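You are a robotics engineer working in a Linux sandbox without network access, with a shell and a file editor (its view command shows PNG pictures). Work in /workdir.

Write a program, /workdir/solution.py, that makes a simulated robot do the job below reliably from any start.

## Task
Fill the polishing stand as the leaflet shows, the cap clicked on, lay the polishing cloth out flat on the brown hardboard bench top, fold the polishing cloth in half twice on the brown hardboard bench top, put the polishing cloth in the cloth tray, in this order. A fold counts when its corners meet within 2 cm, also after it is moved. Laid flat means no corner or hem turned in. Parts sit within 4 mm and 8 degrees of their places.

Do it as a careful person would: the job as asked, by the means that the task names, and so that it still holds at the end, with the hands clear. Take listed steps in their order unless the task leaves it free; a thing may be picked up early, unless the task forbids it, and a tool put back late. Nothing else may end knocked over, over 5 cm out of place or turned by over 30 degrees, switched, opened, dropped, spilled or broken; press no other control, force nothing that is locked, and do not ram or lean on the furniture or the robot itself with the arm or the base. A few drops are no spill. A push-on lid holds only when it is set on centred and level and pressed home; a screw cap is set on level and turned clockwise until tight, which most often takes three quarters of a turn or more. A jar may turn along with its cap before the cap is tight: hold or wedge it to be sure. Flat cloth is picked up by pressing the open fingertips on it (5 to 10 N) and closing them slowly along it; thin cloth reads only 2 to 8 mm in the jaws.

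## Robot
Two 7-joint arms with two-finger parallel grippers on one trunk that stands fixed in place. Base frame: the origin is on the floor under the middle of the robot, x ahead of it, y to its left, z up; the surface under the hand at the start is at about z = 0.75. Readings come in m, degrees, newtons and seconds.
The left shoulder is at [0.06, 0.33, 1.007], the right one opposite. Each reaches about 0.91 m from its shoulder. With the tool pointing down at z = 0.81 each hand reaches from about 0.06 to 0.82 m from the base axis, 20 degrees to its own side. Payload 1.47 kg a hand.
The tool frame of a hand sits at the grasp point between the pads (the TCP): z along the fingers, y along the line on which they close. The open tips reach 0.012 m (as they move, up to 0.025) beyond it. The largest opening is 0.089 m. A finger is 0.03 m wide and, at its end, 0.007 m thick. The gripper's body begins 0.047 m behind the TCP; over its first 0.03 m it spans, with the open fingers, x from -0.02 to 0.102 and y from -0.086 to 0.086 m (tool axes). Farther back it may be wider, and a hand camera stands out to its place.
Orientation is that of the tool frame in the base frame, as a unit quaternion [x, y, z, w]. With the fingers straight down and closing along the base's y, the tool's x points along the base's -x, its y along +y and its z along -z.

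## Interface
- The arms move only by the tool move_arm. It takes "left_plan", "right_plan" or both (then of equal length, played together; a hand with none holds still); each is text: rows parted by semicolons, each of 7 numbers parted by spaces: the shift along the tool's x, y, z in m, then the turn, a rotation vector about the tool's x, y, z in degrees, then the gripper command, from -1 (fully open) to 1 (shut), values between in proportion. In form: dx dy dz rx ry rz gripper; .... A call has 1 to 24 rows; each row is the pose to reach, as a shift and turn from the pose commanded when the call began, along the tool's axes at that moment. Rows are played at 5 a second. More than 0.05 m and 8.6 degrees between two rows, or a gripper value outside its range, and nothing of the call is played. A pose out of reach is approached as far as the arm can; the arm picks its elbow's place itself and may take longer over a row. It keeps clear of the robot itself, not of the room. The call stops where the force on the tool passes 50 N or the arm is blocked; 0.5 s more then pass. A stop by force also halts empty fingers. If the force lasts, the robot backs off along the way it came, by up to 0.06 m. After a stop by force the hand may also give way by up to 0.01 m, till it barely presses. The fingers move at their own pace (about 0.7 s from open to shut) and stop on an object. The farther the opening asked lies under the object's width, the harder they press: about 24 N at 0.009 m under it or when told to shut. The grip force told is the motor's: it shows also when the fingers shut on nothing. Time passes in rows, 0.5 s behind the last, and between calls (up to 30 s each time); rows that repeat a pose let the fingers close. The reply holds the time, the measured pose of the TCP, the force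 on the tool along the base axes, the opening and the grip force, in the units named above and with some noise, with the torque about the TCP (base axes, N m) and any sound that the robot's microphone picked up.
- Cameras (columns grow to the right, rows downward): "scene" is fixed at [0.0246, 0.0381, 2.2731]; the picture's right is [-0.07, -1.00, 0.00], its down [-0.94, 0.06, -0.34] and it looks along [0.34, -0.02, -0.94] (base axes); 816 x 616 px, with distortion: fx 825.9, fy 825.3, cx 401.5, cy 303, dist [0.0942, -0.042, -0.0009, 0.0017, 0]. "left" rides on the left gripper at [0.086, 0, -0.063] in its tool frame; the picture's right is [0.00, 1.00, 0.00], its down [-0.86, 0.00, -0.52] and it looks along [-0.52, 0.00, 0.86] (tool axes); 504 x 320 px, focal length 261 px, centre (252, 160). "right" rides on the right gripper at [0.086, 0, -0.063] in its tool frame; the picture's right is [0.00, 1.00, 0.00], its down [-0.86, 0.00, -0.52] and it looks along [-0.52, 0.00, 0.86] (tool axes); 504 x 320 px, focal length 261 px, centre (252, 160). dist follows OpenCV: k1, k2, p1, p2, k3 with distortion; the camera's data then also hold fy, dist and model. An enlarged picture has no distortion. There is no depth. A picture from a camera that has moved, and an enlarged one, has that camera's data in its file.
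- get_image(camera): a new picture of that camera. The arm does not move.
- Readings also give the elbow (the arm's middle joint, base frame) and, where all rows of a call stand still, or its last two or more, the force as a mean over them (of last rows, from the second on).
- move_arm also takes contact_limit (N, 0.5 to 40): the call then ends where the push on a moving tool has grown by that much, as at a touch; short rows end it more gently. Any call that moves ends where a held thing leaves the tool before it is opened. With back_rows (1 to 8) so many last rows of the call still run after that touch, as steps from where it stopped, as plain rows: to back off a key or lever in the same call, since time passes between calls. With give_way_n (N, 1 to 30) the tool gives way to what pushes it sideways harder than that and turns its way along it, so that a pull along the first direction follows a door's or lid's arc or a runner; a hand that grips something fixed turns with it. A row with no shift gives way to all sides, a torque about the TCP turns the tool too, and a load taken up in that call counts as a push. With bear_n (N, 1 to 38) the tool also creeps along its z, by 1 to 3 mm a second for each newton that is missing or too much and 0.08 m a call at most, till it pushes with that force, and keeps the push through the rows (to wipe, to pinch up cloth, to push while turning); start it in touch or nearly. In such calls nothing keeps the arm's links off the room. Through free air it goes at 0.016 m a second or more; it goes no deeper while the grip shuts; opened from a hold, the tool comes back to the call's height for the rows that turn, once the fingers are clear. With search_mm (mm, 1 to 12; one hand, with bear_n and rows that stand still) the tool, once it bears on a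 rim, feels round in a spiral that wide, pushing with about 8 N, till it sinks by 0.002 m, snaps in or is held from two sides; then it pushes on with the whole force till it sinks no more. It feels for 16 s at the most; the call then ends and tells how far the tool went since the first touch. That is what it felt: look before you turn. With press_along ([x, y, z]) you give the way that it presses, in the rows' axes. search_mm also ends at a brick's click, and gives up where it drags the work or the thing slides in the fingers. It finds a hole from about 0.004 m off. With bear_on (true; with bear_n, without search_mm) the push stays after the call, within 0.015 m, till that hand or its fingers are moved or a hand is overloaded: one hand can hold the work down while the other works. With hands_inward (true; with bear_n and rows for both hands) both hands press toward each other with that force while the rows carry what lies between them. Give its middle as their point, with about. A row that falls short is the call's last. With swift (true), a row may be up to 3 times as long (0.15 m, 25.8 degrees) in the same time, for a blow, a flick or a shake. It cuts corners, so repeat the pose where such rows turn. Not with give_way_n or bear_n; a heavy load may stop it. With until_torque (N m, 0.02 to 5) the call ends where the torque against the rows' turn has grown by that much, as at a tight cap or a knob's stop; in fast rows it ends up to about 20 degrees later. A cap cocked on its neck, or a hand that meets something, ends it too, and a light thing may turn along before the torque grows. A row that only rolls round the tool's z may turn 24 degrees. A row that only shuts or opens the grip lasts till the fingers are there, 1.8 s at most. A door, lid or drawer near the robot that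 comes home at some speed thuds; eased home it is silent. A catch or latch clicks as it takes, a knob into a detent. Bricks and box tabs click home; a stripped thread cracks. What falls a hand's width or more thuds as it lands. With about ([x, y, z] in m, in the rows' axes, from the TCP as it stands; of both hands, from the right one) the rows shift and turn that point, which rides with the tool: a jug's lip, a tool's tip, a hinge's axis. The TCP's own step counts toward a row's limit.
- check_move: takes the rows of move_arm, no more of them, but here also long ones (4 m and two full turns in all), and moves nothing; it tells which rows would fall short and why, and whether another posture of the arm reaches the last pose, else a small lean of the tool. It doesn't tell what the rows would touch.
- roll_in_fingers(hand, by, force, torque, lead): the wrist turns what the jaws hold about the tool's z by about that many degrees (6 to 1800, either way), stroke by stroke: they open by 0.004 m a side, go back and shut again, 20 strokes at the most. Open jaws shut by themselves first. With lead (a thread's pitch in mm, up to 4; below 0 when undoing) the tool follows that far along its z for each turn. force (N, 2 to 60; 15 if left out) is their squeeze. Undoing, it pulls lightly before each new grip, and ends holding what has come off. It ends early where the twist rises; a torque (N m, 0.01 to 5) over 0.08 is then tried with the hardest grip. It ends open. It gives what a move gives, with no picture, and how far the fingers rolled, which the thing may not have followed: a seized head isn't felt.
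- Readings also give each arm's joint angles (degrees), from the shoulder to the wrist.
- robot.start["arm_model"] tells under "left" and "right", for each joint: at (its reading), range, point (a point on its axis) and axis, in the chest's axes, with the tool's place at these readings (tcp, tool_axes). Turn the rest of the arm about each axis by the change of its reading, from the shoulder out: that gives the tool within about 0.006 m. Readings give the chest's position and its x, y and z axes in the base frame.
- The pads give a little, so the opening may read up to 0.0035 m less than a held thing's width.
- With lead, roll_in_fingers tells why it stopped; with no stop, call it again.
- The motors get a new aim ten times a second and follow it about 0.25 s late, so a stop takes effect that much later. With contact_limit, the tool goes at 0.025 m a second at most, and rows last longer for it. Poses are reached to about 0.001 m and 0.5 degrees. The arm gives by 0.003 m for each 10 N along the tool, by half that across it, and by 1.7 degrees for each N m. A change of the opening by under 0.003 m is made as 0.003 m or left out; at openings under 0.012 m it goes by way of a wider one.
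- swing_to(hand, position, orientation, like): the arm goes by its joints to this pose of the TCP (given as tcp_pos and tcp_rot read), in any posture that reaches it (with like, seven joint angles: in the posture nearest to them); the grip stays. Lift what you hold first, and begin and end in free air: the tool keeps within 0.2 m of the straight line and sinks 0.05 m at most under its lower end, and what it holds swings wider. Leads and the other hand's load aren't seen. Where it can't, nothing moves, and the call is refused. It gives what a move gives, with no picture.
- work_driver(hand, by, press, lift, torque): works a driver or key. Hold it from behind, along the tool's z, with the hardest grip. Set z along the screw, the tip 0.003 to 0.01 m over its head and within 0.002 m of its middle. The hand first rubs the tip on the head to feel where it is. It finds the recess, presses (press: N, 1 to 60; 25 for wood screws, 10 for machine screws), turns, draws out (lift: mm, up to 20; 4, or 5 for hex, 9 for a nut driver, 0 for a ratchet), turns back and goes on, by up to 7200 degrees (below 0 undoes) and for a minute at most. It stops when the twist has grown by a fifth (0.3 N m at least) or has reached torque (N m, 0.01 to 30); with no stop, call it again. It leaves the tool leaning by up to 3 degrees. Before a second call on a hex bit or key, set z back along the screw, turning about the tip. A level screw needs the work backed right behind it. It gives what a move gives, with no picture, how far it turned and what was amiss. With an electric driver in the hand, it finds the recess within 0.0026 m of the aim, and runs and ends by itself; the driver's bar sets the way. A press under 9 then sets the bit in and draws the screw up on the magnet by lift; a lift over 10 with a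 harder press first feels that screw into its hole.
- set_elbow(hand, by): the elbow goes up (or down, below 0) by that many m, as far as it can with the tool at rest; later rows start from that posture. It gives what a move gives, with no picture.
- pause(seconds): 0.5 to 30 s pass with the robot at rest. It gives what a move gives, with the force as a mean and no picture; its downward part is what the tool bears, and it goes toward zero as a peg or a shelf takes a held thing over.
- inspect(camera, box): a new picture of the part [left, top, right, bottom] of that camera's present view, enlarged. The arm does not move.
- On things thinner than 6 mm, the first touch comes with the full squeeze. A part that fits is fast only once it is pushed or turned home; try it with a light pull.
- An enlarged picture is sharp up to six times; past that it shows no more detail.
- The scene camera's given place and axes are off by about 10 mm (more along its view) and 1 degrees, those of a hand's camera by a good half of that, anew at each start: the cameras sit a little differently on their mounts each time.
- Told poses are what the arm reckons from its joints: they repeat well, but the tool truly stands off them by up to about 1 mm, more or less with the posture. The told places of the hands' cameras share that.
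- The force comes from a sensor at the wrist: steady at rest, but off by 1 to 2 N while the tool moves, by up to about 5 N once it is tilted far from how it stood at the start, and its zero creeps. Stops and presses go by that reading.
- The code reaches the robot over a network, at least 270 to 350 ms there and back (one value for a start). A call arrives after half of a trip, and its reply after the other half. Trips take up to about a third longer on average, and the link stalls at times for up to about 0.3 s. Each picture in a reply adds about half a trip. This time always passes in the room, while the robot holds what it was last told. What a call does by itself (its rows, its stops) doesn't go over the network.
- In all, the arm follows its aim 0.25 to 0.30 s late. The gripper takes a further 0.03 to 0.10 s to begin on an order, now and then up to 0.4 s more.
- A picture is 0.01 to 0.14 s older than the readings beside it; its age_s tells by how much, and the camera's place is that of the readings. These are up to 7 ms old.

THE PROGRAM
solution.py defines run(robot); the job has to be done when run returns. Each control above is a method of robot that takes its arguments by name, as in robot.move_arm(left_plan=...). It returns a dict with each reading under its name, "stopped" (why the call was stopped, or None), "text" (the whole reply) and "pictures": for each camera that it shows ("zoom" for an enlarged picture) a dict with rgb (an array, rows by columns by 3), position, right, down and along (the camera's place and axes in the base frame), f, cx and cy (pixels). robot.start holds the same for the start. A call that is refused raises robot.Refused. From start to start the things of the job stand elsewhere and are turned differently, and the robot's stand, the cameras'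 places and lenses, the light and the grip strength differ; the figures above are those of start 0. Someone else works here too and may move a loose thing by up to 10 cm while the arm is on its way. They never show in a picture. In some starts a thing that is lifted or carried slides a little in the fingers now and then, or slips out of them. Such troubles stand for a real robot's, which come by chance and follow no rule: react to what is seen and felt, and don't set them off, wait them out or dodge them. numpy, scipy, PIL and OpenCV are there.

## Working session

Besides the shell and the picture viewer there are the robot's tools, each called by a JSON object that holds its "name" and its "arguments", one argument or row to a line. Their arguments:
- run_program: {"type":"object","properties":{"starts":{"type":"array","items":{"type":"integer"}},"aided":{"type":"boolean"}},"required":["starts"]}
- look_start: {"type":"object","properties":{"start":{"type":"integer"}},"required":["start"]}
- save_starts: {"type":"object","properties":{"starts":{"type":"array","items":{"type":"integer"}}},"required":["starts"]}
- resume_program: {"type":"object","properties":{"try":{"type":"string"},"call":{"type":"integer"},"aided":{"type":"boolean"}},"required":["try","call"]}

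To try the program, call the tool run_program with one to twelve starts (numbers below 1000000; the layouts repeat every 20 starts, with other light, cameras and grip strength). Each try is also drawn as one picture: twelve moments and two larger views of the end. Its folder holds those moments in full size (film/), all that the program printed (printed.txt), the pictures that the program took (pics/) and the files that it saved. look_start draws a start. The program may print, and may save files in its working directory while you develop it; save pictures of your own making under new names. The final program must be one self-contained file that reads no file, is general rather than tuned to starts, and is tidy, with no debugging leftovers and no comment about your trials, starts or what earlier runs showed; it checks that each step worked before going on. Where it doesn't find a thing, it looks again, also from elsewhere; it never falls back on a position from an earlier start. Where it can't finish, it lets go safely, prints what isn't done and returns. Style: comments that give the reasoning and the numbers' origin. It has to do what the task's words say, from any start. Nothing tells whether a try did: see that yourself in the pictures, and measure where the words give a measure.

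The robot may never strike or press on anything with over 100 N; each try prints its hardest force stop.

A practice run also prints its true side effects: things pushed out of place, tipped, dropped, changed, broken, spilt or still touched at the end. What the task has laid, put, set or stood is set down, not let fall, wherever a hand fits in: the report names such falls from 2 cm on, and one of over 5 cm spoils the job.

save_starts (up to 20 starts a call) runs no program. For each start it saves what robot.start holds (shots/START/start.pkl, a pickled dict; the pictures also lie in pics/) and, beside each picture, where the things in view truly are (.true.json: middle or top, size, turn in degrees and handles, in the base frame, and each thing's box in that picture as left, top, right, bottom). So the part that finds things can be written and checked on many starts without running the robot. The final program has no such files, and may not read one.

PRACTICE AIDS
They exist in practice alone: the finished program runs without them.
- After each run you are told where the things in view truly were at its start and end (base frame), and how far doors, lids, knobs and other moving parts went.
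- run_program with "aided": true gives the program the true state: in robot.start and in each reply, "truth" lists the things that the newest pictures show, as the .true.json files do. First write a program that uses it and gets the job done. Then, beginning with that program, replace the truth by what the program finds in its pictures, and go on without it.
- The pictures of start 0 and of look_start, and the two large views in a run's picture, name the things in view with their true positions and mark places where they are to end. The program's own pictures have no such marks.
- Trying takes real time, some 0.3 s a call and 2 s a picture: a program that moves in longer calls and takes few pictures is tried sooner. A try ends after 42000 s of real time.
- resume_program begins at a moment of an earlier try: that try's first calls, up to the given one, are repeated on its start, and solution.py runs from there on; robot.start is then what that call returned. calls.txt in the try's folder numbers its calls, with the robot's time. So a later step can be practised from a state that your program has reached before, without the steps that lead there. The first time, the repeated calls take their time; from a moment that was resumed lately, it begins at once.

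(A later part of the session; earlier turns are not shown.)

```bash
cd /workdir && cat src/70_cloth.py src/72_flatten.py
```

```text
# ----------------------------------------------------------------------------
# The cloth's place of work
# ----------------------------------------------------------------------------

# Camera x, y from the stand's, yaw and pitch for looking over the right arm's side.
TRAY_SURVEY = [(0.42, -0.35, 60, 25), (0.50, -0.45, 95, 10), (0.56, -0.45, 15, 38), (0.47, -0.60, 0, 27),
               (0.54, -0.75, -25, 38), (0.50, -0.75, -70, 10)]


class Workplace:
    """The free part of the bench between the stand and the tray, and the cloth on it."""

    def __init__(self, rig, bench, stand, standing):
        self.rig, self.bench, self.z = rig, bench, bench.z
        self.left, self.right = rig.arms
        self.stand, self.standing = stand, standing
        self.hands = Hands(rig, bench, standing)
        self.tray = self.fixtures = self.site = None

    def begin(self):
        """Calibrate the right camera, find the tray and choose where to work."""
        self.rig.park(self.left)
        self.search_tray()
        self.choose_site()

    def search_tray(self):
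        for turned in (0, 15, -15):
            views = self.rig.views_from(self.right, [
                camera_pose([x, self.stand.T[1, 3] + y, self.z + SURVEY_HEIGHT - 0.04 * (k % 2)], yaw + turned, pitch)
                for k, (x, y, yaw, pitch) in enumerate(TRAY_SURVEY)], self.z + 0.25)
            mount, _, agreed = fit_mount(views, self.z, 0.0003)
            log("right mount", mount, agreed)  #D
            if agreed >= 30:
                self.right.mount = mount
            for view in views:
                view.correct(self.right.mount)
            self.bench.add(views)
            if self.find_tray(views):
                return
        raise Trouble("the tray was not found")

    def look_at_tray(self):
        """Find the tray anew, as it may have been moved; returns the outline of the cloth in or near it."""
        self.rig.park(self.left)
        for _ in range(2):
            centre = self.tray.T[:2, 3]
            views = self.rig.views_from(self.right, [
                camera_pose(at(centre + side * 0.06 * Y - 0.02 * X, self.z + 0.4), 0, 27) for side in (1, -1)], self.z + 0.2)
            if self.find_tray(views):
                break
            self.search_tray()
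        return Outline(views, Chart(centre - 0.42, centre + 0.42, 0.001), self.z + TRAY_FLOOR)

    def beyond_tray(self, points):
        """How far places lie outside the tray's floor; below zero inside."""
        return np.abs((points - self.tray.T[:2, 3]) @ self.tray.T[:2, :2]).max(axis=-1) - (TRAY_HALF - 0.004)

    def find_tray(self, views):
        beside = self.bench.chart.points(0)[..., 1] < self.stand.T[1, 3] - 0.3
        T, rating = find_fixture(TRAY, [view.besides("yellow") for view in views],
                                 self.bench.chart, self.z, self.bench.top * beside)
        log("tray", T[:2, 3], heading(T[:, 0]), rating)  #D
        if rating > 0.25:
            self.tray = Thing(TRAY, T)
            walls = [polyline(rectangle([0, 0], half, half, z), 0.004)[0]
                     for half in (TRAY_HALF, TRAY_HALF - 0.004) for z in np.linspace(0.002, TRAY_TOP, 6)]
            walls = moved(T, np.concatenate(walls))
            self.hands.obstacles = np.concatenate([self.standing, walls])
            self.fixtures = spatial.cKDTree(np.concatenate([self.stand.cloud, walls])[:, :2])
        return rating > 0.25

    def choose_site(self):
        """The middle of the square in which the flat cloth has the most room and is best within reach."""
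        things = [self.stand.cloud[::5], self.tray.cloud[::20], self.bench.leaflet[self.bench.leaflet[:, 2] < self.z + 0.02]]

        def merit(xy):
            corners = rectangle(xy, SIDE / 2, SIDE / 2, 0)[:, :2]
            reach = [np.linalg.norm(corner - arm.shoulder) for corner, arm in
                     zip(corners, (self.right, self.right, self.left, self.left))]
            stand, tray, leaflet = [np.abs(points[:, :2] - xy).max(axis=1).min() - SIDE / 2 for points in things]
            margins = np.array([self.bench.margin(corners) - 0.015, stand - 0.005, tray, leaflet + 0.01,
                                min(reach) - 0.19, 0.77 - max(reach)])
            return -np.exp(-margins / 0.015).sum()

        middle = self.stand.T[:2, 3] + [-0.09, -0.335]
        self.site = max((middle + offset for offset in itertools.product(np.arange(-0.05, 0.06, 0.01),
                                                                         np.arange(-0.06, 0.06, 0.005))), key=merit)
        log("site", self.site, self.site - middle, merit(self.site))  #D

    @property
    def edge(self):
        """The x of the bench's front edge."""
        return next(x for x in np.arange(self.site[0], 0, -0.002) if self.bench.margin([x, self.site[1]]) < 0.002)

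    def look(self):
        """The cloth's outline from both hands' cameras; they move if it is not all in view."""
        centre = self.site
        for arm in self.rig.arms:
            self.rig.unwind(arm)
        for aside in (None, (0, 0), (0, -0.15), (0, 0.15), (0.1, 0), (0, 0)):
            self.rig.travel({arm: (*camera_pose(at(centre + side * 0.14 * Y, self.z + 0.45), 0, 24), OPEN)
                             for arm, side in ((self.left, 1), (self.right, -1))}, self.z + CROSSING + 0.03, ROW_STEP)
            outline = Outline([self.rig.look(arm) for arm in self.rig.arms],
                              Chart(centre - 0.42, centre + 0.42, 0.001), self.z)
            found = outline.area > 0.08 * SIDE ** 2
            if found and (outline.whole or aside is not None):
                return outline
            centre = np.clip(outline.middle, self.site - 0.15, self.site + 0.15) if found else self.site + (aside or 0)
        raise Trouble("the cloth was not found")

    def in_place(self, outline, spots):
        """Whether the cloth still lies under the hands as it was seen; someone may have moved it."""
        arm = max(spots, key=lambda arm: arm is self.right)
        lost, gained = outline.differs(self.rig.look(arm), spots[arm], self.z)
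        log("   differs %.2f %.2f" % (lost, gained))  #D
        return lost < 0.15

    def poise(self, outline, stance, opening):
        """Go over a stance; returns {arm: xy} to come down on, or nothing if the cloth is not there."""
        spots = dict(zip(self.rig.arms, stance.spots))
        stop = self.hands.glide(self.hands.approach(stance), 0.04, opening)
        log("   poised", stop) if stop else None  #D
        return spots if not stop and self.in_place(outline, spots) else {}

    def run_up(self, last, toward, longest):
        """How far behind the hands' last stance hanging cloth can come down on the bare bench."""
        hem = np.linspace(*last.but(half=last.half + 0.03).spots, 20)
        for far in np.arange(longest, 0, -0.005):
            line = hem - far * toward
            if self.bench.margin(line) > 0.01 and self.fixtures.query(line)[0].min() > 0.005:
                return far
        return 0.0

    def align(self, outline, side, goal, spot):
        """Bring the folded cloth to a spot, with the side that faces about `side` toward `goal`.

        Returns its outline and that side's direction then.
        """
        for _ in range(4):
            middle, side, _, _ = outline.axes(side)
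            by = wrap(heading(goal) - heading(side))
            if abs(by) < 10 and np.linalg.norm(middle - spot) < 0.02:
                break
            side = goal if self.swivel(outline, by, spot) else side
            outline = self.look()
        return outline, side

    def swivel(self, outline, by, spot):
        """Turn the cloth under one hand's open fingertips and slide it to a spot; False if it was not there."""
        rig, hands, start = self.rig, self.hands, outline.box.mean(axis=0)
        radius = np.linalg.norm(outline.points - start, axis=1).max()
        # It turns where its corners pass the stand and the tray and stay on the bench.
        pivot = max((self.site + offset for offset in itertools.product(np.arange(-0.06, 0.065, 0.01), repeat=2)),
                    key=lambda xy: min(self.fixtures.query(xy)[0], self.bench.margin(xy) + 0.01, radius + 0.015)
                    - 0.05 * np.linalg.norm(xy - self.site))
        arm = min(rig.arms, key=lambda arm: np.linalg.norm(self.site - arm.shoulder))
        short = min(outline.box[1] - outline.box[0], outline.box[2] - outline.box[1], key=np.linalg.norm)
        easy = arm.azimuth(start) - by / 2
        yaw = easy + wrap(heading(short) - easy, 180)
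        rig.park(rig.other(arm))
        rig.travel({arm: (at(start, self.z + POISED), tool(yaw), OPEN)}, self.z + CROSSING)
        landed = self.in_place(outline, {arm: start}) and hands.land({arm: start}, 2 * SLIDE)
        if landed:
            way = [(pivot, 0), (pivot, by), (spot, by)]
            stop = rig.follow({arm: [(at(xy, arm.p[2]), tool(yaw + turned), None) for xy, turned in way]}, 0.01,
                              onward=True, bear_n=2 * SLIDE)
            log("   swivelled", arm.name, "%.0f" % by, pivot - self.site, stop, arm.force)  #D
        hands.withdraw([arm])
        return landed
# ----------------------------------------------------------------------------
# Laying the cloth out flat
# ----------------------------------------------------------------------------

# Fingertips behind their last place and over the bench while they lay hanging cloth down. Its
# low hem touches first and is dragged for some centimetres, which draws the sheet straight.
LAY_OPEN = [(0.345, 0.27), (0.28, 0.235), (0.16, 0.14), (0.04, 0.045), (0.0, 0.01)]
# The same from before the bench: the low hem hangs over its edge, which strokes it straight.
LAY_OVER_EDGE = [(0.345, 0.23), (0.28, 0.19), (0.16, 0.12), (0.04, 0.04), (0.0, 0.01)]
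HANG = 0.31             # fingertips over the bench when the cloth hangs free from a hem
NEARLY_OPEN = 0.78      # from this share of its area on, what is amiss lies along the hems
SMALL_FLAP = 0.03       # the gap left by a turned corner that is too light to drop open when it hangs
ON_CLOTH = 0.02         # so much further in, both fingers stand on the cloth and take only its top layer


class Spreader:
    """Opens the cloth by hanging it from two corners and laying it down; then brushes and pulls out what is left."""

    def __init__(self, place):
        self.place, self.hands, self.rig, self.z = place, place.hands, place.rig, place.z
        self.spoiled = []                  # corners that have been tried in vain

    def flatten(self):
        """Work on the cloth until it lies flat; returns its outline."""
        idle, best, brushed, pulls = 0, 0.0, [], 0
        for step in range(60):
            outline = self.place.look()
            # After much work, a lack of length that is too slight for a turned hem will do.
            if outline.is_flat(0.008 if step < 15 and pulls < 2 else 0.012):
                return outline
            if self.place.beyond_tray(outline.points).min() < -0.02:
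                self.gather(outline)
                continue
            if outline.share > 0.93:
                flaps = [(apex, outline.gap(apex)) for apex in outline.box if outline.gap(apex)]
                fresh = [(apex, gap) for apex, gap in flaps if all(np.linalg.norm(apex - xy) > 0.1 for xy in brushed)]
                log("  gaps", [round(1000 * gap) for _, gap in flaps], len(fresh))  #D
                if fresh and max(gap for _, gap in flaps) < SMALL_FLAP:
                    brushed += [apex for apex, _ in fresh]
                    if any([self.brush(outline, *flap) for flap in fresh]):
                        continue
                if not flaps and outline.share > 0.96 and pulls < 2 and self.pull(outline):
                    pulls += 1
                    continue
            # What has been tried stays in doubt until the cloth lies more open than before.
            if outline.share > min(best + 0.05, NEARLY_OPEN):
                idle, best, self.spoiled = 0, outline.share, self.spoiled[-2:] if outline.share < NEARLY_OPEN else []
            idle, brushed, pulls = idle + 1, [], 0
            if idle > 7:
                self.gather(outline)
                idle, best = 0, 0.0
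            elif not self.spread(outline, idle > 1):
                self.place.swivel(outline, wrap(-heading(outline.axes(X)[1]), 90) if idle == 1 else 45, self.place.site)
        raise Trouble("the cloth does not lie flat")

    # Lifting

    def doubt(self, corner):
        return corner.flaw + 3.0 * sum(np.linalg.norm(corner.xy - xy) < 0.05 for xy in self.spoiled)

    def pairs(self, outline):
        """Pairs of corners, anticlockwise, the likeliest ends of one hem first."""
        pairs = []
        for a, b in itertools.permutations(outline.corners, 2):
            chord, way = b.xy - a.xy, (b.way - a.way) % outline.length
            if 0.1 < np.linalg.norm(chord) < SIDE + 0.013 and way < 0.42:
                between = [c.flaw for c in outline.corners if 0.03 < (c.way - a.way) % outline.length < way - 0.03]
                cost = (self.doubt(a) + self.doubt(b) + 1.5 * (2 - (a.after - b.before) @ unit(chord))
                        + 2 * max(0.0, 2.5 - min(between, default=9)) + 20 * max(0.0, way - SIDE - 0.02)
                        + 20 * max(0.0, 0.2 - way))
                pairs.append((cost, a, b))
        return sorted(pairs, key=lambda pair: pair[0])

    def spread_plans(self, outline, stuck):
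        """Ways to take two corners, with their costs; the cloth is then laid down toward `sense` times x.

        That always turns it over, as a ridge opens well only when it is pushed over from behind.
        A corner that looks true is taken from its edge, unless that has led nowhere.
        """
        for (cost, a, b), sense in itertools.product(self.pairs(outline)[:8], (1, -1)):
            ends = [(a, a.after, left_of(a.after)), (b, b.before, -left_of(b.before))][::sense]
            hems = [outline.hem_near(corner.xy, along, inward, HEM_INSET) + inward * ON_CLOTH
                    * (stuck or corner.flaw > (3.0 if outline.share > NEARLY_OPEN else 1.6)) for corner, along, inward in ends]
            inwards, angle = [inward for *_, inward in ends], Stance.on(*hems).angle
            if abs(angle) < 110:
                # Turning far in the air tangles a heap.
                cost += (1.2 - outline.share) * abs(angle) / 35
                for effort, grip in self.hands.hem_grips(hems, inwards, 1, 3):
                    yield cost + effort, grip, inwards, sense

    def lays(self, grip, sense):
        """The stances that lift the cloth and those that lay it down, the better way first."""
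        place = self.place
        last = Stance(place.site + sense * (SIDE / 2 - RIDGE) * X, 0.0, 0.0, SIDE / 2 - HEM_INSET,
                      90 * np.sign(grip.yaws - grip.angle))
        ways = [(last.middle[0] - place.edge + 0.02, LAY_OVER_EDGE)] if sense > 0 else []
        for start, way in ways + [(place.run_up(last, sense * X, LAY_OPEN[0][0]), LAY_OPEN)]:
            lay = [last.but(middle=last.middle - sense * (min(far, start) if k else start) * X, height=height)
                   for k, (far, height) in enumerate(way)]
            hang = lay[0].but(height=HANG, half=grip.half)
            yield [grip.toward(hang, share).but(height=min(HANG, 0.08 + 0.4 * share)) for share in np.arange(1, 7) / 6], lay

    def spread(self, outline, stuck):
        """Lift the cloth by two corners and lay it down by dragging; False if no two can be taken."""
        hands, arms = self.hands, self.rig.arms
        plans = sorted(self.spread_plans(outline, stuck), key=lambda plan: plan[0])[:120]
        plan = next(((grip, inwards, sense, lift, lay) for _, grip, inwards, sense in plans if hands.can_take(grip, HEM_OPENING)
                     for lift, lay in self.lays(grip, sense) if hands.allows(lift + lay)), None)
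        if not plan:
            log("  no way to spread")  #D
            return False
        grip, inwards, sense, lift, lay = plan
        log("  spread sense %d angle %.0f stuck %d edge %d" % (sense, grip.angle, stuck, lay[0].height < 0.25), grip.yaws, grip.pitches, *grip.spots, "deep", [round(1000 * outline.depth(xy)) for xy in grip.spots])  #D
        spots = self.place.poise(outline, grip, HEM_OPENING)
        failed = hands.take(spots, dict(zip(arms, inwards)), (0.0, 0.015)) if spots else arms
        if not failed:
            hands.shift({arm: [(0.03 * UP, None), (0.07 * UP, None)] for arm in arms})
            failed = [arm for arm in arms if arm.width < ONE_LAYER]
            if failed:
                hands.shift({arm: [(-0.05 * UP, None)] for arm in arms})
        if failed:
            log("   failed", *[arm.name for arm in failed])  #D
            self.spoiled += [spots[arm] for arm in failed if spots]
            hands.withdraw(arms, 0.045)
            return True
        stop = hands.glide(lift)
        half = hands.stretch(2 * lay[0].half + 0.003) if hands.hold() else lay[0].half
        stop = hands.glide([stance.but(half=half) for stance in lay])
        log("   laid", stop, *[arm.width for arm in arms])  #D
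        self.spoiled += [arm.tip[:2] + sense * 0.02 * X for arm in arms]
        hands.leave(sense * X, 1)
        return True

    def gather(self, outline):
        """Lift the cloth by one corner and trail it over the bench, which shakes out folds and bares others."""
        hands, place = self.hands, self.place
        options = []
        for corner, arm, side, deeper in itertools.product(outline.corners, self.rig.arms, (90, -90, 45, -45), (0, 0.03)):
            xy, yaw = corner.xy + (0.047 + deeper) * corner.inward, heading(corner.inward) + side
            yaw = arm.azimuth(xy) + wrap(yaw - arm.azimuth(xy))
            options.append((self.doubt(corner) + (abs(side) < 90) + 75 * deeper + abs(yaw - arm.azimuth(xy)) / 300
                            + 2 * np.linalg.norm(xy - arm.shoulder), arm, xy, yaw))
        options += [(99, arm, outline.middle, yaw) for arm in self.rig.arms for yaw in (0, 45, -45, 90, -90)]
        for _, arm, xy, yaw in sorted(options, key=lambda option: option[0]):
            pitch = next(hands.pitches_for(arm, xy, yaw, 0.065), None)
            if pitch is not None:
                break
        else:
            raise Trouble("the cloth is out of reach")
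        log("  gather", arm.name, xy, yaw, pitch)  #D
        self.rig.park(self.rig.other(arm))
        self.rig.travel({arm: (*arm.leaning(at(xy, self.z + POISED), tool(yaw, pitch), 0.065), 0.065)},
                        self.z + CROSSING + 0.02)
        self.spoiled.append(xy)
        if place.in_place(outline, {arm: xy}):
            hands.pinch({arm: xy}, {arm: np.zeros(2)})
        if arm.grip == 0 and arm.width > ONE_LAYER:
            site, end = place.site, place.site - 0.13 * X
            way = [(xy, 0.1), ((xy + site) / 2, 0.3), (site + 0.1 * X, 0.44), (site + 0.12 * X, 0.33),
                   (site, 0.15), (end + 0.02 * X, 0.04), (end, 0.02)]
            self.rig.follow({arm: [(*arm.leaning(at(spot, self.z + height), tool(yaw * max(0, 1 - k / 2))), None)
                                   for k, (spot, height) in enumerate(way)]}, 0.03, onward=True)
            self.spoiled = [end]
        hands.withdraw([arm], 0.05)

    # Tidying

    def brush(self, outline, apex, gap):
        """Stroke outward over a blunt corner, just clear of one layer: that opens a flap which lies on top."""
        hands, out = self.hands, unit(apex - outline.box.mean(axis=0))
        # The flap's tip lies twice the gap from where it belongs.
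        ends = [apex - (2 * gap + 0.02) * out, apex + 0.005 * out]
        options = [(np.linalg.norm(apex - arm.shoulder) + abs(twist) / 500, arm, arm.azimuth(apex) + twist)
                   for arm in self.rig.arms for side in (90, -90) for twist in [wrap(heading(out) + side - arm.azimuth(apex))]]
        for _, arm, yaw in sorted(options, key=lambda option: option[0]):
            pitches = set.intersection(*[set(hands.pitches_for(arm, xy, yaw, 0.0)) for xy in ends])
            if pitches:
                break
        else:
            return False
        R = tool(yaw, min(pitches, key=abs))
        start, end = [at(xy - tip_reach(0.0) * R[:2, 2], self.z + THICKNESS + 0.0015 - lowest(finger_boxes(0.0), np.zeros(3), R))
                      for xy in ends]
        log("  brush", arm.name, apex, yaw, min(pitches, key=abs))  #D
        self.rig.park(self.rig.other(arm))
        self.rig.travel({arm: (start + 0.03 * UP, R, 0.0)}, self.z + CROSSING + 0.02)
        self.rig.follow({arm: [(start, None, None), (end, None, None)]}, 0.008, onward=True)
        hands.withdraw([arm])
        return True

    def pull(self, outline):
        """Press down the two corners that lie most too near each other, and slide them to where a flat square has them."""
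        hands, quad, middle = self.hands, outline.quad, outline.quad.mean(axis=0)
        spin = heading(sum(spun(corner - middle, -90 * k) for k, corner in enumerate(quad)))
        goals = np.array([middle + (SIDE / math.sqrt(2) + 0.004) * direction(spin + 90 * k) for k in range(4)])
        # A short side means a pleat, while a short diagonal may be a mere skew; it counts half.
        lack = {(k - 1, k): SIDE - outline.sides[k - 1] for k in range(4)}
        lack.update({(k, k + 2): (math.sqrt(2) * SIDE - outline.diagonals[k]) / 2 for k in range(2)})
        ends = sorted(max(lack, key=lack.get), key=lambda k: -quad[k][1])
        start = Stance.on(*[quad[k] + 0.03 * unit(middle - quad[k]) for k in ends])
        end = Stance.on(*[goals[k] + 0.03 * unit(middle - quad[k]) for k in ends])
        if self.place.bench.margin(start.spots + end.spots) < 0.02:
            return False
        for yaws in itertools.product((0, 45, -45, 90, -90), repeat=2):
            if hands.allows([end.but(yaws=yaws)]) and hands.can_take(start.but(yaws=yaws)):
                break
        else:
            return False
        log("  pull", *[(1000 * (goals[k] - quad[k])).round() for k in ends])  #D
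        spots = self.place.poise(outline, start.but(yaws=yaws), 0.0)
        if spots and hands.land(spots, SLIDE):
            hands.slide([end.but(yaws=yaws)], 0.006)
        hands.withdraw(self.rig.arms)
        return True
```

```bash
cd /workdir && cat src/10_motion.py; cat exp/lib3.py exp/lib4.py exp/k2.py; ls runs | tail -14; ls runs/056*/ runs/056*/* | head -60
```

```text
import copy
import itertools
import math
import re
from functools import cached_property

import cv2
import numpy as np
from scipy import ndimage, optimize, spatial
from scipy.spatial.transform import Rotation

# ----------------------------------------------------------------------------
# Motion
# ----------------------------------------------------------------------------

OPEN = 0.089            # largest opening of a gripper, m
FINGER_HALF = 0.015     # half a finger's width
ROW_STEP = 0.048        # just under the 0.05 m that a row may travel
ROW_TURN = 8.3          # just under the 8.6 degrees that a row may turn
MAX_ROWS = 24
CAMERA_LEAN = 31.1      # a hand camera looks this many degrees off the fingers
STRAIGHT = 40           # with the elbow bent by fewer degrees the arm is as good as straight
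SHORT = "an arm fell short"
X, Y = np.eye(2)
UP = np.array([0.0, 0.0, 1.0])


class Trouble(Exception):
    """A step did not work; the message says which."""


def tip_reach(opening):
    """How far the fingertips stand beyond the TCP.

    The fingers ride on 0.055 m links, which gives the 0.012 m (open) to
    0.025 m that the robot's description states.
    """
    return math.sqrt(0.055 ** 2 - (opening / 2 - 0.009) ** 2) - 0.030


def finger_boxes(opening):
    """The fingers as boxes (low, high) in the tool frame, measured from a side view.

    A finger is 0.007 m thick over its last 0.011 m and 0.012 m up to 0.04 m
    from its tip; above that its links flare outward.
    """
    tip, half, boxes = tip_reach(opening), opening / 2, []
    for low, high, inner, outer in ((0.0, 0.011, 0.0, 0.007), (0.011, 0.040, 0.0, 0.012),
                                    (0.040, 0.047, -0.004, 0.021), (0.047, 0.054, -0.008, 0.033),
                                    (0.054, 0.075, -0.008, 0.048)):
        for side in (-1, 1):
            y = sorted((side * (half + inner), side * (half + outer)))
            boxes.append(([-0.016, y[0], tip - high], [0.016, y[1], tip - low]))
    return boxes


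def hand_boxes(opening):
    """Fingers with their links, palm, camera and wrist as boxes, from the description and side views."""
    links = min(opening / 2 + 0.048, 0.086)
    return finger_boxes(opening) + [([-0.022, -links, -0.11], [0.022, links, -0.05]),
                                    ([-0.02, -0.05, -0.077], [0.05, 0.05, -0.047]),
                                    ([0.05, -0.045, -0.115], [0.105, 0.045, -0.047]),
                                    ([-0.05, -0.055, -0.25], [0.055, 0.055, -0.077])]


def clearance(boxes, p, R, points):
    """The least distance from boxes that ride with the tool to points in the room."""
    local = (points - p) @ R
    local = local[np.abs(local[:, :2]).max(axis=1) < 0.14]
    if not len(local):
        return 0.03
    return min(np.linalg.norm(np.maximum(np.maximum(low - local, local - high), 0), axis=1).min()
               for low, high in boxes)


def lowest(boxes, p, R):
    """The height of the lowest corner of boxes that ride with the tool."""
    return p[2] + min(np.minimum(R[2] * low, R[2] * high).sum() for low, high in boxes)


def box_corners(low, high):
    return np.array(list(itertools.product(*zip(low, high))), float)


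def wrap(angle, period=360.0):
    """The equivalent of an angle in degrees that lies nearest to zero."""
    return (angle + period / 2) % period - period / 2


def heading(v):
    return math.degrees(math.atan2(v[1], v[0]))


def direction(angle):
    return np.array([math.cos(math.radians(angle)), math.sin(math.radians(angle))])


def left_of(v):
    return np.array([-v[1], v[0]])


def spun(v, angle):
    return v[0] * direction(angle) + v[1] * direction(angle + 90)


def at(xy, z):
    return np.array([xy[0], xy[1], z], float)


def unit(v):
    return np.asarray(v, float) / max(np.linalg.norm(v), 1e-12)


def turn(axis, degrees):
    return Rotation.from_rotvec(unit(axis) * math.radians(degrees)).as_matrix()


def tool(yaw, pitch=0.0, roll=0.0):
    """Tool axes with the fingers down and the camera on the side `yaw`.

    A positive pitch swings the fingertips toward the camera's side, so that
    the camera looks straight down at CAMERA_LEAN; roll swings them along y.
    """
    c, s = direction(yaw)
    down = np.array([[c, s, 0.0], [s, -c, 0.0], [0.0, 0.0, -1.0]])
    return down @ turn([0, 1, 0], pitch) @ turn([1, 0, 0], roll)


def frame(p, R=None):
    T = np.eye(4)
    T[:3, 3] = p
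    if R is not None:
        T[:3, :3] = R
    return T


def split(T):
    return T[:3, 3], T[:3, :3]


def moved(T, points):
    return np.asarray(points, float) @ T[:3, :3].T + T[:3, 3]


def rotvec(matrix):
    return np.degrees(Rotation.from_matrix(matrix).as_rotvec())


class Arm:
    """What is known of one arm: its last readings and its kinematics."""

    def __init__(self, name, model, chest):
        self.name = name
        self.model = model
        self.chest = chest
        self.shoulder = (chest + model["point"][0])[:2]
        self.limits = np.array(model["range"])
        self.grip = OPEN                   # the opening last asked for
        self.mount = np.zeros(6)           # correction of the camera's told pose
        self.bench = None                  # the bench's colour in this camera

    def read(self, reply):
        key = self.name + "_"
        if key + "tcp_pos" not in reply:
            return
        self.p = np.array(reply[key + "tcp_pos"], float)
        self.R = Rotation.from_quat(reply[key + "tcp_rot"]).as_matrix()
        self.force = np.array(reply[key + "wrist_force"], float)
        self.width = float(reply[key + "width"])
        self.joints = np.array(reply[key + "joint angles"], float)

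    @property
    def pose(self):
        return frame(self.p, self.R)

    @property
    def tip(self):
        return self.p + tip_reach(self.width) * self.R[:, 2]

    def azimuth(self, xy):
        return heading(np.asarray(xy)[:2] - self.shoulder)

    def twist(self, p, R):
        """How far the camera's side is turned from the outward direction; the last joint ends near 180."""
        return wrap(heading(R[:, 0]) - self.azimuth(p))

    def reaches(self, p, R):
        return abs(self.twist(p, R)) < 150 and self.posture(p, R) is not None

    def drawn_in(self, p, R):
        """A place on the way, drawn toward the shoulder if need be: high up the arm reaches less far."""
        out = at(p[:2] - self.shoulder, 0)
        while np.linalg.norm(out) > 0.5 and not self.bends(at(self.shoulder, p[2]) + out, R):
            out -= 0.01 * unit(out)
        return at(self.shoulder, p[2]) + out if np.linalg.norm(out) > 0.5 else p

    def bends(self, p, R):
        """Whether a pose is reached with some bend left in the elbow."""
        q = self.posture(p, R)
        return q is not None and q[3] > STRAIGHT

    def leaning(self, tip, R, opening=0.0, most=60):
        """The pose that brings the fingertips to `tip`, leaning from R no more than reach calls for."""
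        axis = at(direction(self.azimuth(tip) - 90), 0)
        sense = 1 if np.linalg.norm(tip[:2] - self.shoulder) > 0.4 else -1
        for lean in range(0, most + 1, 3):
            axes = turn(axis, sense * lean) @ R
            p = tip - tip_reach(opening) * axes[:, 2]
            if self.bends(p, axes):
                break
        return p, axes

    def spheres(self, p, R, opening):
        """Middles and radii of spheres that cover the arm and hand at a pose; None if it is out of reach."""
        q = self.posture(p, R)
        if q is None:
            return None
        _, _, points, axes = self.forward(q)
        shoulder, elbow, wrist = points[1], points[3], points[4]
        forearm = wrist + axes[4] * ((elbow - wrist) @ axes[4])
        hand = moved(frame(p, R), [[0, 0, -0.25], [0, 0, -0.07], [0.05, 0, -0.09], [0.086, 0, -0.07],
                                   [0, opening / 2 + 0.02, -0.045], [0, -opening / 2 - 0.02, -0.045],
                                   [0, opening / 2, 0], [0, -opening / 2, 0]])
        links = ((shoulder, elbow, 0.07), (forearm, wrist, 0.055), (wrist, hand[0], 0.055), (hand[0], hand[1], 0.047),
                 (hand[2], hand[3], 0.033), (hand[4], hand[5], 0.028), (hand[6], hand[7], 0.019))
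        return np.concatenate([np.c_[np.linspace(a, b, 8), np.full(8, radius)] for a, b, radius in links])

    def passes(self, p, R, points):
        """Whether a pose is in reach with the arm's links clear of some points."""
        if not self.reaches(p, R):
            return False
        links = self.spheres(p, R, OPEN)[:24]
        return (spatial.distance.cdist(links[:, :3], points[::7]) - links[:, 3:]).min(initial=1.0) > 0.015

    def route(self, p, R, spacing=0.09, least=1):
        """Poses on the way to a goal that neither wind up the wrist nor graze the shoulder."""
        twists = self.twist(self.p, self.R), self.twist(p, R)
        leans = [turn(UP, -heading(axes[:, 0])) @ axes for axes in (self.R, R)]
        lean = Rotation.from_matrix(leans[0].T @ leans[1]).as_rotvec()
        # Six degrees of turn count like 0.01 m of way.
        turning = abs(twists[1] - twists[0]) + np.degrees(np.linalg.norm(lean))
        count = max(least, math.ceil(max(np.linalg.norm(p - self.p), turning / 600) / spacing))
        nearest = min(0.24, *(np.linalg.norm(end[:2] - self.shoulder) for end in (self.p, p)))
        poses = []
        for s in np.arange(1, count + 1) / count:
            place = self.p + s * (p - self.p)
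            out = place[:2] - self.shoulder
            place[:2] = self.shoulder + unit(out) * max(np.linalg.norm(out), nearest)
            yaw = self.azimuth(place) + twists[0] + s * (twists[1] - twists[0])
            poses.append((place, turn(UP, yaw) @ leans[0] @ Rotation.from_rotvec(s * lean).as_matrix()))
        return poses

    def forward(self, joints):
        """Tool place and axes, and each joint's point and axis, at these angles."""
        R, t, points, axes = np.eye(3), np.zeros(3), [], []
        for q, q0, point, axis in zip(joints, self.model["at"], self.model["point"], self.model["axis"]):
            points.append(R @ point + t + self.chest)
            axes.append(R @ unit(axis))
            step = turn(axis, q - q0)
            t = t + R @ (point - step @ point)
            R = R @ step
        return (R @ self.model["tcp"] + t + self.chest, R @ np.array(self.model["tool_axes"]).T,
                np.array(points), np.array(axes))

    def posture(self, p, R):
        """Joint angles for a pose with the elbow above the arm's plane, or None."""
        sense = np.sign(self.model["axis"][0][2])
        azimuth = self.azimuth(p)
        q = np.array([sense * azimuth, 5.0, 0.0, 100.0, 0.0, 75.0,
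                      sense * wrap(azimuth - heading(R[:, 0] + 1e-3 * R[:, 2]))])
        free = [0, 1, 3, 4, 5, 6]
        for _ in range(60):
            place, axes_now, points, axes = self.forward(q)
            error = np.r_[p - place, 0.3 * np.radians(rotvec(R @ axes_now.T))]
            if np.linalg.norm(error) < 1e-3:
                inside = np.all((q > self.limits[:, 0] + 3) & (q < self.limits[:, 1] - 3))
                return q if inside else None
            J = np.vstack([np.cross(axes, place - points).T, 0.3 * axes.T])[:, free]
            step = np.degrees(np.linalg.solve(J.T @ J + 1e-4 * np.eye(6), J.T @ error))
            q[free] += step / max(1.0, np.abs(step).max() / 20)
        return None


class Rig:
    """The robot, with moves given as poses in the base frame."""

    def __init__(self, robot):
        self.robot = robot
        start = robot.start
        chest = np.array(start["chest position"], float)
        self.left = Arm("left", start["arm_model"]["left"], chest)
        self.right = Arm("right", start["arm_model"]["right"], chest)
        self.arms = (self.left, self.right)
        self.snapped = False               # whether something has been heard to snap home
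        self.note(start)

    def note(self, reply):
        self.reply = reply
        self.snapped |= "snap" in str(reply.get("heard"))
        for arm in self.arms:
            arm.read(reply)
        return reply

    def other(self, arm):
        return self.right if arm is self.left else self.left

    def play(self, plans, **options):
        """Play {arm: [(place, axes, opening), ...]} row by row.

        Returns why it stopped, if it did, and the number of rows behind it.
        """
        count = len(next(iter(plans.values())))
        for first in range(0, count, MAX_ROWS):
            texts, done = {}, min(first + MAX_ROWS, count)
            for arm, rows in plans.items():
                texts[arm.name + "_plan"] = "; ".join(
                    " ".join("%.5f" % x for x in (*arm.R.T @ (p - arm.p), *rotvec(arm.R.T @ R), 1 - 2 * opening / OPEN))
                    for p, R, opening in rows[first:done])
            try:
                stop = self.note(self.robot.move_arm(**texts, **options))["stopped"]
            except self.robot.Refused:
                return SHORT, first
            # A hand that bears on something finds its own height.
            astray = max(np.linalg.norm((rows[done - 1][0] - arm.p)[:2 if "bear_n" in options else 3])
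                         for arm, rows in plans.items())
            if not stop and astray > 0.012:
                log("   SHORT %.3f" % astray, [l for l in self.reply["text"].split("\n") if "row" in l])  #D
                stop = SHORT
            row = re.search(r"row (\d+)", self.reply["text"]) if stop else None
            done = min(first + int(row.group(1)), done) if row else done
            for arm, rows in plans.items():
                arm.grip = rows[done - 1][2]
            if stop:
                return stop, done
        return None, count

    def rows(self, paths, step):
        """Cut {arm: [(place, axes, opening), ...]} into rows, the arms in step; None keeps what went before."""
        last = {arm: (arm.p, arm.R, arm.grip) for arm in paths}
        plans = {arm: [] for arm in paths}
        for k in range(max(len(path) for path in paths.values())):
            goal, rows = {}, 1
            for arm, path in paths.items():
                point = path[k] if k < len(path) else (None, None, None)
                goal[arm] = [old if new is None else new for old, new in zip(last[arm], point)]
                rows = max(rows, math.ceil(np.linalg.norm(goal[arm][0] - last[arm][0]) / min(step, ROW_STEP) - 1e-6),
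                           math.ceil(np.linalg.norm(rotvec(last[arm][1].T @ goal[arm][1])) / (ROW_TURN - 1)))
            for arm in paths:
                (p0, R0, w0), (p1, R1, w1) = last[arm], goal[arm]
                swing = Rotation.from_matrix(R0.T @ R1).as_rotvec()
                for s in np.arange(1, rows + 1) / rows:
                    plans[arm].append((p0 + s * (p1 - p0), R0 @ Rotation.from_rotvec(s * swing).as_matrix(),
                                       w0 + s * (w1 - w0)))
                last[arm] = goal[arm]
        return plans

    def follow(self, paths, step=0.04, onward=False, **options):
        """Move along paths; returns why that ended early, if it did.

        `step` is the length of a row, so five times it is the speed. An arm that
        has fallen behind is sent on from where it is. Cloth that settles in the
        fingers stops the robot as if it had lost its load; `onward` goes on after that too.
        """
        for _ in range(5):
            plans = self.rows(paths, step)
            stop, done = self.play(plans, **options)
            if not (stop == SHORT or onward and "left the tool" in (stop or "")):
                break
            paths = {arm: rows[min(done, len(rows) - 1):] for arm, rows in plans.items()}
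        return stop

    def stay(self, arms, rows, **options):
        return self.follow({arm: [(None, None, None)] * rows for arm in arms}, **options)

    def go(self, arm, p=None, R=None, width=None, step=0.04, **options):
        return self.follow({arm: [(p, R, width)]}, step, **options)

    def travel(self, goals, height=0.0, step=0.04):
        """Rise to `height` if lower, cross over and come down to {arm: (place, axes, opening)}.

        Returns what went amiss, if anything.
        """
        count = max(len(arm.route(p, R)) for arm, (p, R, _) in goals.items())
        paths = {}
        for arm, (p, R, width) in goals.items():
            top = max(height, min(arm.p[2], p[2]))
            paths[arm] = [(arm.drawn_in(at(place, max(place[2], top)), axes), axes, width if k else None)
                          for k, (place, axes) in enumerate([(arm.p, arm.R)] + arm.route(p, R, least=count))]
            paths[arm].append((p, None, None))
        stop = self.follow(paths, step)
        # Where an arm lags or has been loaded, a second, short move takes up the rest.
        if not stop and any(np.linalg.norm(arm.p - goal[0]) > 0.002 for arm, goal in goals.items()):
            stop = self.follow({arm: [goal] for arm, goal in goals.items()}, step)
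        return stop

    def set_grip(self, arm, width, rows=1, **options):
        widths = np.linspace(arm.grip, width, rows + 1)[1:]
        return self.follow({arm: [(None, None, w) for w in widths]}, **options)

    def swing(self, arm, p, R):
        """Go by the joints into the plain elbow-up posture; False if the robot refuses."""
        like = arm.posture(p, R)
        if like is None:
            return False
        try:
            self.note(self.robot.swing_to(hand=arm.name, position=[float(x) for x in p],
                                          orientation=[float(x) for x in Rotation.from_matrix(R).as_quat()],
                                          like=[float(x) for x in like]))
        except self.robot.Refused:
            return False
        return True

    def unwind(self, arm):
        """Rows let the elbow wander; once it is far round, swing back to the plain posture up high."""
        if abs(arm.joints[2]) > 75 or abs(arm.joints[4]) > 120:
            xy = arm.shoulder + [0.36, 0.0]
            self.travel({arm: (at(xy, 1.08), arm.R, None)}, 1.08)
            self.swing(arm, at(xy, 1.09), tool(0))

    def park(self, arm):
        """Hold a hand high up before its shoulder, out of the other's way."""
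        p = at(arm.shoulder * [1, 1.35] + [0.32, 0.0], 1.08)
        if self.travel({arm: (p, tool(0), OPEN)}, p[2], ROW_STEP):
            self.swing(arm, p, tool(0))

    def views_from(self, arm, poses, height):
        views = []
        for p, R in poses:
            self.travel({arm: (p, R, OPEN)}, height, ROW_STEP)
            views.append(self.look(arm))
        return views

    def pause(self, seconds=0.5):
        self.note(self.robot.pause(seconds=seconds))

    def look(self, arm):
        picture = self.robot.get_image(camera=arm.name)["pictures"][arm.name]
        view = View(picture, arm.mount, arm.width, arm.bench)
        if arm.bench is None:
            arm.bench = view.bench
        return view
def clear_parts(rig,kit):
    """experiment only: move the parts near the cloth to the far left"""
    L=rig.left; z=kit.z; s=kit.stand.T[:2,3]; b=s+[0.065,-0.335]; filler=Filler(kit)
    P=sorted([t for t in kit.loose if t.T[1,3]-b[1]<0.27],key=lambda t:-t.shape.height)
    for t in P:
        g=filler.plain_grasp(t) if kit.stands(t) else filler.righting_grasp(t)
        if g is None: continue
        p,R=split(t.T@g.pose); opening=g.opening
        free=[b+[x,y] for y in np.arange(0.58,0.3,-0.02) for x in np.arange(-0.1,-0.31,-0.02)]
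        free=[q for q in free if min(np.linalg.norm(q-o.T[:2,3]) for o in kit.loose)>0.075 and np.linalg.norm(kit.stand.cloud[:,:2]-q,axis=1).min()>0.06 and np.linalg.norm(q-L.shoulder)>0.27]
        q=free[0] if free else b+[0.15,0.6]
        rig.travel({L:(p+0.06*UP,R,opening)},z+0.15,0.048); rig.go(L,p,step=0.01); rig.set_grip(L,0)
        d=at(q-t.T[:2,3],0); R2=R if L.reaches(p+d,R) else tool(0)
        rig.travel({L:(p+d+0.04*UP,R2,None)},z+0.17,0.048); rig.go(L,p+d+0.002*UP,step=0.008); rig.set_grip(L,t.shape.width+0.012)
        rig.go(L,at(L.p,z+0.16),step=0.03); t.T=frame(d)@t.T
    log('cleared',len(P),rig.reply['clock'])
class Watch:
    n=0; tag='heap'; C=None; open=0
def true_cloth():
    c=[t for q in REC[-2:] for t in q['truth'] if t['name']=='polishing cloth']
    return c[0] if c else None
def watch(s,o):
    REC[-1]['tag']=Watch.tag; REC[-1]['site']=s.site; REC[-1]['z']=s.z; Watch.n+=1; c=true_cloth()
    ch=Chart(o.middle-0.23,o.middle+0.23,0.001); v=o.views[-1]; pts=ch.points(s.z+0.002)
    im=v.sample(v.rgb,pts)[...,::-1].copy()
    cv2.polylines(im,[ch.pixel(o.points).round().astype(np.int32)],True,(255,0,0),1)
    F=lambda a:' '.join('%.0f'%(1000*x) for x in a)
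    if o.share>0.05:
        for k in o.corners: cv2.circle(im,tuple(ch.pixel(k.xy).astype(int).tolist()),7,(0,0,255),2 if k.flaw<1.6 else 1)
        log('LOOK',Watch.tag,'t=%.0f n=%d r=%.0f'%(s.rig.reply['clock'],s.rig.robot.n,(time.time()-T0)/60),'area %.3f'%(o.area/SIDE**2),'sides',F(o.sides),'diag',F(o.diagonals),'box',F(o.axes(X)[2:]),'wav',F([o.waviness]),'whole',o.whole,'flat',o.is_flat(0.007),'flaws',*['%.1f'%k.flaw for k in o.corners if k.flaw<3])
    if c:
        C=np.array(c['own_corners']); Watch.C=C; D=lambda i,j:np.linalg.norm(C[i]-C[j]); Watch.open=c['lies_open']
        for q in C: cv2.circle(im,tuple(ch.pixel(q).astype(int).tolist()),3,(0,160,0),-1)
        log('  TRUE open',c['lies_open'],'top %.0f'%(1000*c['top_z']-750),'sides',F([D(i,(i+1)%4) for i in range(4)]),'diag',F([D(0,2),D(1,3)]),'at',((C-at(o.middle,0.75))*1000).round().astype(int).tolist())
    cv2.imwrite('top_%02d_%s.png'%(Watch.n,Watch.tag),im[::-1,::-1]); dump('rec',REC); Watch.tag='again'
    return o
T0=time.time()
_look=Workplace.look; _lat=Workplace.look_at_tray
Workplace.look=lambda s,*a:watch(s,_look(s,*a))
def watched_tray(s):
    o=_lat(s)
    if Watch.tag=='stow': watch(s,o); log('  beyond tray %.1f'%(1000*s.beyond_tray(o.points).max()))
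    return o
Workplace.look_at_tray=watched_tray
def tagged(cls,name):
    f=getattr(cls,name)
    def g(s,*a,**k):
        Watch.tag=name; return f(s,*a,**k)
    setattr(cls,name,g)
for _c,_n in((Spreader,'spread'),(Spreader,'gather'),(Spreader,'pull'),(Spreader,'brush'),(Workplace,'swivel'),(Folder,'fold'),(Stower,'stow')): tagged(_c,_n)
SHOTS=[]
def snap(rig,arm,tag):
    im=rig.robot.inspect(camera=arm.name,box=[152,160,352,315])['pictures']['zoom']['rgb']
    cv2.imwrite('z_%02d_%02d_%s.png'%(Watch.n,len(SHOTS),tag),cv2.resize(np.ascontiguousarray(im[...,::-1]),(360,279),interpolation=cv2.INTER_AREA)); SHOTS.append(tag)
def cloth_only(rig):
    rig.swing(rig.right,np.array([0.35,-0.35,1.10]),tool(0,0))
    bench=Bench(); kit=Kit(rig,bench); kit.begin(); clear_parts(rig,kit)
    c=Workplace(rig,bench,kit.stand,np.concatenate([kit.stand.cloud,moved(kit.stand.T@frame(at(RING,0.02)),BOTTLE.cloud),bench.leaflet]))
    c.begin(); return c
def resumed(robot,key):
    """experiment only: the cloth's worker as it was in an earlier try"""
    resume_start(robot)
    if 'chest position' not in robot.start: robot.start['chest position']=[0,0,1.007]
    s=pickle.load(open('/workdir/dev/state/%s.pkl'%key,'rb')); robot=record(robot); rig=Rig(robot)
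    for a in rig.arms: a.mount=s['mount'][a.name]; a.bench=s['col'][a.name]; a.grip=a.width
    bench=Bench(); vars(bench).update(s['bench']); stand=Thing(STAND,s['stand'])
    c=Workplace(rig,bench,stand,np.concatenate([stand.cloud,moved(stand.T@frame(at(RING,0.02)),BOTTLE.cloud),bench.leaflet]))
    global find_fixture
    keep=find_fixture; find_fixture=lambda *a:(s['tray'],1.0); c.find_tray([]); find_fixture=keep; c.site=s['site']
    return c
def zoom(rig,arm,point,tag,size=0.05):
    """enlarged picture round a place, and the true corners"""
    place=arm.p+arm.R@CAMERA_PLACE; q=(np.asarray(point)-place)@(arm.R@CAMERA_AXES); u,v=261*q[:2]/q[2]+[252,160]; h=max(30,261*size/q[2])
    u,v=np.clip(u,h,503-h),np.clip(v,min(h,159),319-min(h,159))
    r=rig.robot.inspect(camera=arm.name,box=[int(u-h),max(0,int(v-0.75*h)),int(u+h),min(319,int(v+0.75*h))])
    cv2.imwrite('z_%02d_%s.png'%(len(SHOTS),tag),cv2.resize(np.ascontiguousarray(r['pictures']['zoom']['rgb'][...,::-1]),(440,330),interpolation=cv2.INTER_AREA)); SHOTS.append(tag)
    t=truth(r,'polishing cloth')
    if t: log('   T',tag,((np.array(t[0]['own_corners'])-[0,0,0.75])*1000).round().astype(int).tolist(),'top',t[0]['top_z'])
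def corners_now(rig,tag,arm=None):
    r=rig.robot.inspect(camera='scene',box=[250,100,560,400]) if arm is None else rig.robot.get_image(camera=arm.name)
    t=truth(r,'polishing cloth')
    if t: log('   T',tag,((np.array(t[0]['own_corners'])-[0,0,0.75])*1000).round().astype(int).tolist(),'top',t[0]['top_z'])
    return np.array(t[0]['own_corners']) if t else None
def pop_variant():
    L=open('/workdir/dev/queue.txt').read().strip().split('\n'); open('/workdir/dev/queue.txt','w').write('\n'.join(L[1:])+'\n'); log('VARIANT',L[0]); return eval('dict(%s)'%L[0])
_watch=watch
def watch(s,o):
    tag=Watch.tag; _watch(s,o)
    if Watch.C is not None and o.share<0.7:
        D=np.sort(spatial.distance.pdist(Watch.C))*1000
        log('  GAPS',tag,'half',o.is_folded(1),'quarter',o.is_folded(2),D.round())
    return o
def spy():
    pin,lv=Hands.pinch,Hands.leave
    def show(s,tag):
        for a in s.arms: zoom(s.rig,a,a.tip+0.005*UP,tag+a.name[0])
    def pinch(s,*a): pin(s,*a); show(s,'pinch')
    wd=Hands.withdraw
    def leave(s,*a):
        show(s,'over'); Hands.withdraw=lambda s,*a:(show(s,'left'),wd(s,*a)); lv(s,*a); Hands.withdraw=wd
    Hands.pinch,Hands.leave=pinch,leave
def run(robot):
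    import traceback
    try:
        v=pop_variant(); g=v.get; globals().update(g('set',{}))
        c=resumed(robot,g('key','018_2')); rig=c.rig
        sp,fo,st=Spreader(c),Folder(c),Stower(c)
        o=c.look()
        if g('spy'): spy()
        for op in g('ops'):
            if op[0]=='relay':
                sp.spoiled=[q for q in o.box if (q-o.middle)[0]*op[1]>0]*2; sp.spread(o,op[2]); o=c.look()
            if op[0]=='flatten': o=sp.flatten()
            if op[0]=='once': o,crease=fo.once(o)
            if op[0]=='again': o,crease=fo.again(o,crease)
            if op[0]=='pat':
                h=c.hands; C=Watch.C; top=[q for q in C if q[2]>0.7555]
                for q in top:
                    a=rig.left if q[1]>o.middle[1] else rig.right; xy=q[:2]+op[2]*unit(o.middle-q[:2]); yaw=-90 if a is rig.left else 90
                    rig.travel({a:(at(xy,c.z+0.07),tool(yaw),0.0)},c.z+0.14); h.land({a:xy},op[1]); rig.stay([a],op[3],bear_n=op[1]); corners_now(rig,'pressed',a); h.withdraw([a])
                o=c.look()
            if op[0]=='stow': log('PUT',st.put_away(o,crease))
    except Exception: log(traceback.format_exc())
043_start2
044_start2
045_start2
046_start2
047_start2
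048_start2
049_start2
050_start2
051_start2
052_start2
053_start2
054_start2
055_start2
056_start2
runs/056_start2/calls.txt
runs/056_start2/film.png
runs/056_start2/log.txt
runs/056_start2/printed.txt
runs/056_start2/rec.pkl
runs/056_start2/solution.py
runs/056_start2/top_01_heap.png
runs/056_start2/z_00_down.png
runs/056_start2/z_01_under.png
runs/056_start2/z_02_shut.png

runs/056_start2/:
calls.txt
film
film.png
log.txt
pics
printed.txt
rec.pkl
solution.py
top_01_heap.png
z_00_down.png
z_01_under.png
z_02_shut.png

runs/056_start2/film:
00_701s.png
01_701s.png
02_701s.png
03_701s.png
04_701s.png
05_701s.png
06_723s.png
07_723s.png
08_723s.png
09_723s.png
10_723s.png
11_723s.png

runs/056_start2/pics:
380_right.json
380_right.png
382_left.json
382_left.png
383_right.json
383_right.png
389_zoom.json
389_zoom.png
390_zoom.json
390_zoom.png
392_zoom.json
392_zoom.png
393_zoom.json
393_zoom.png
395_zoom.json
395_zoom.png
396_zoom.json
396_zoom.png
```

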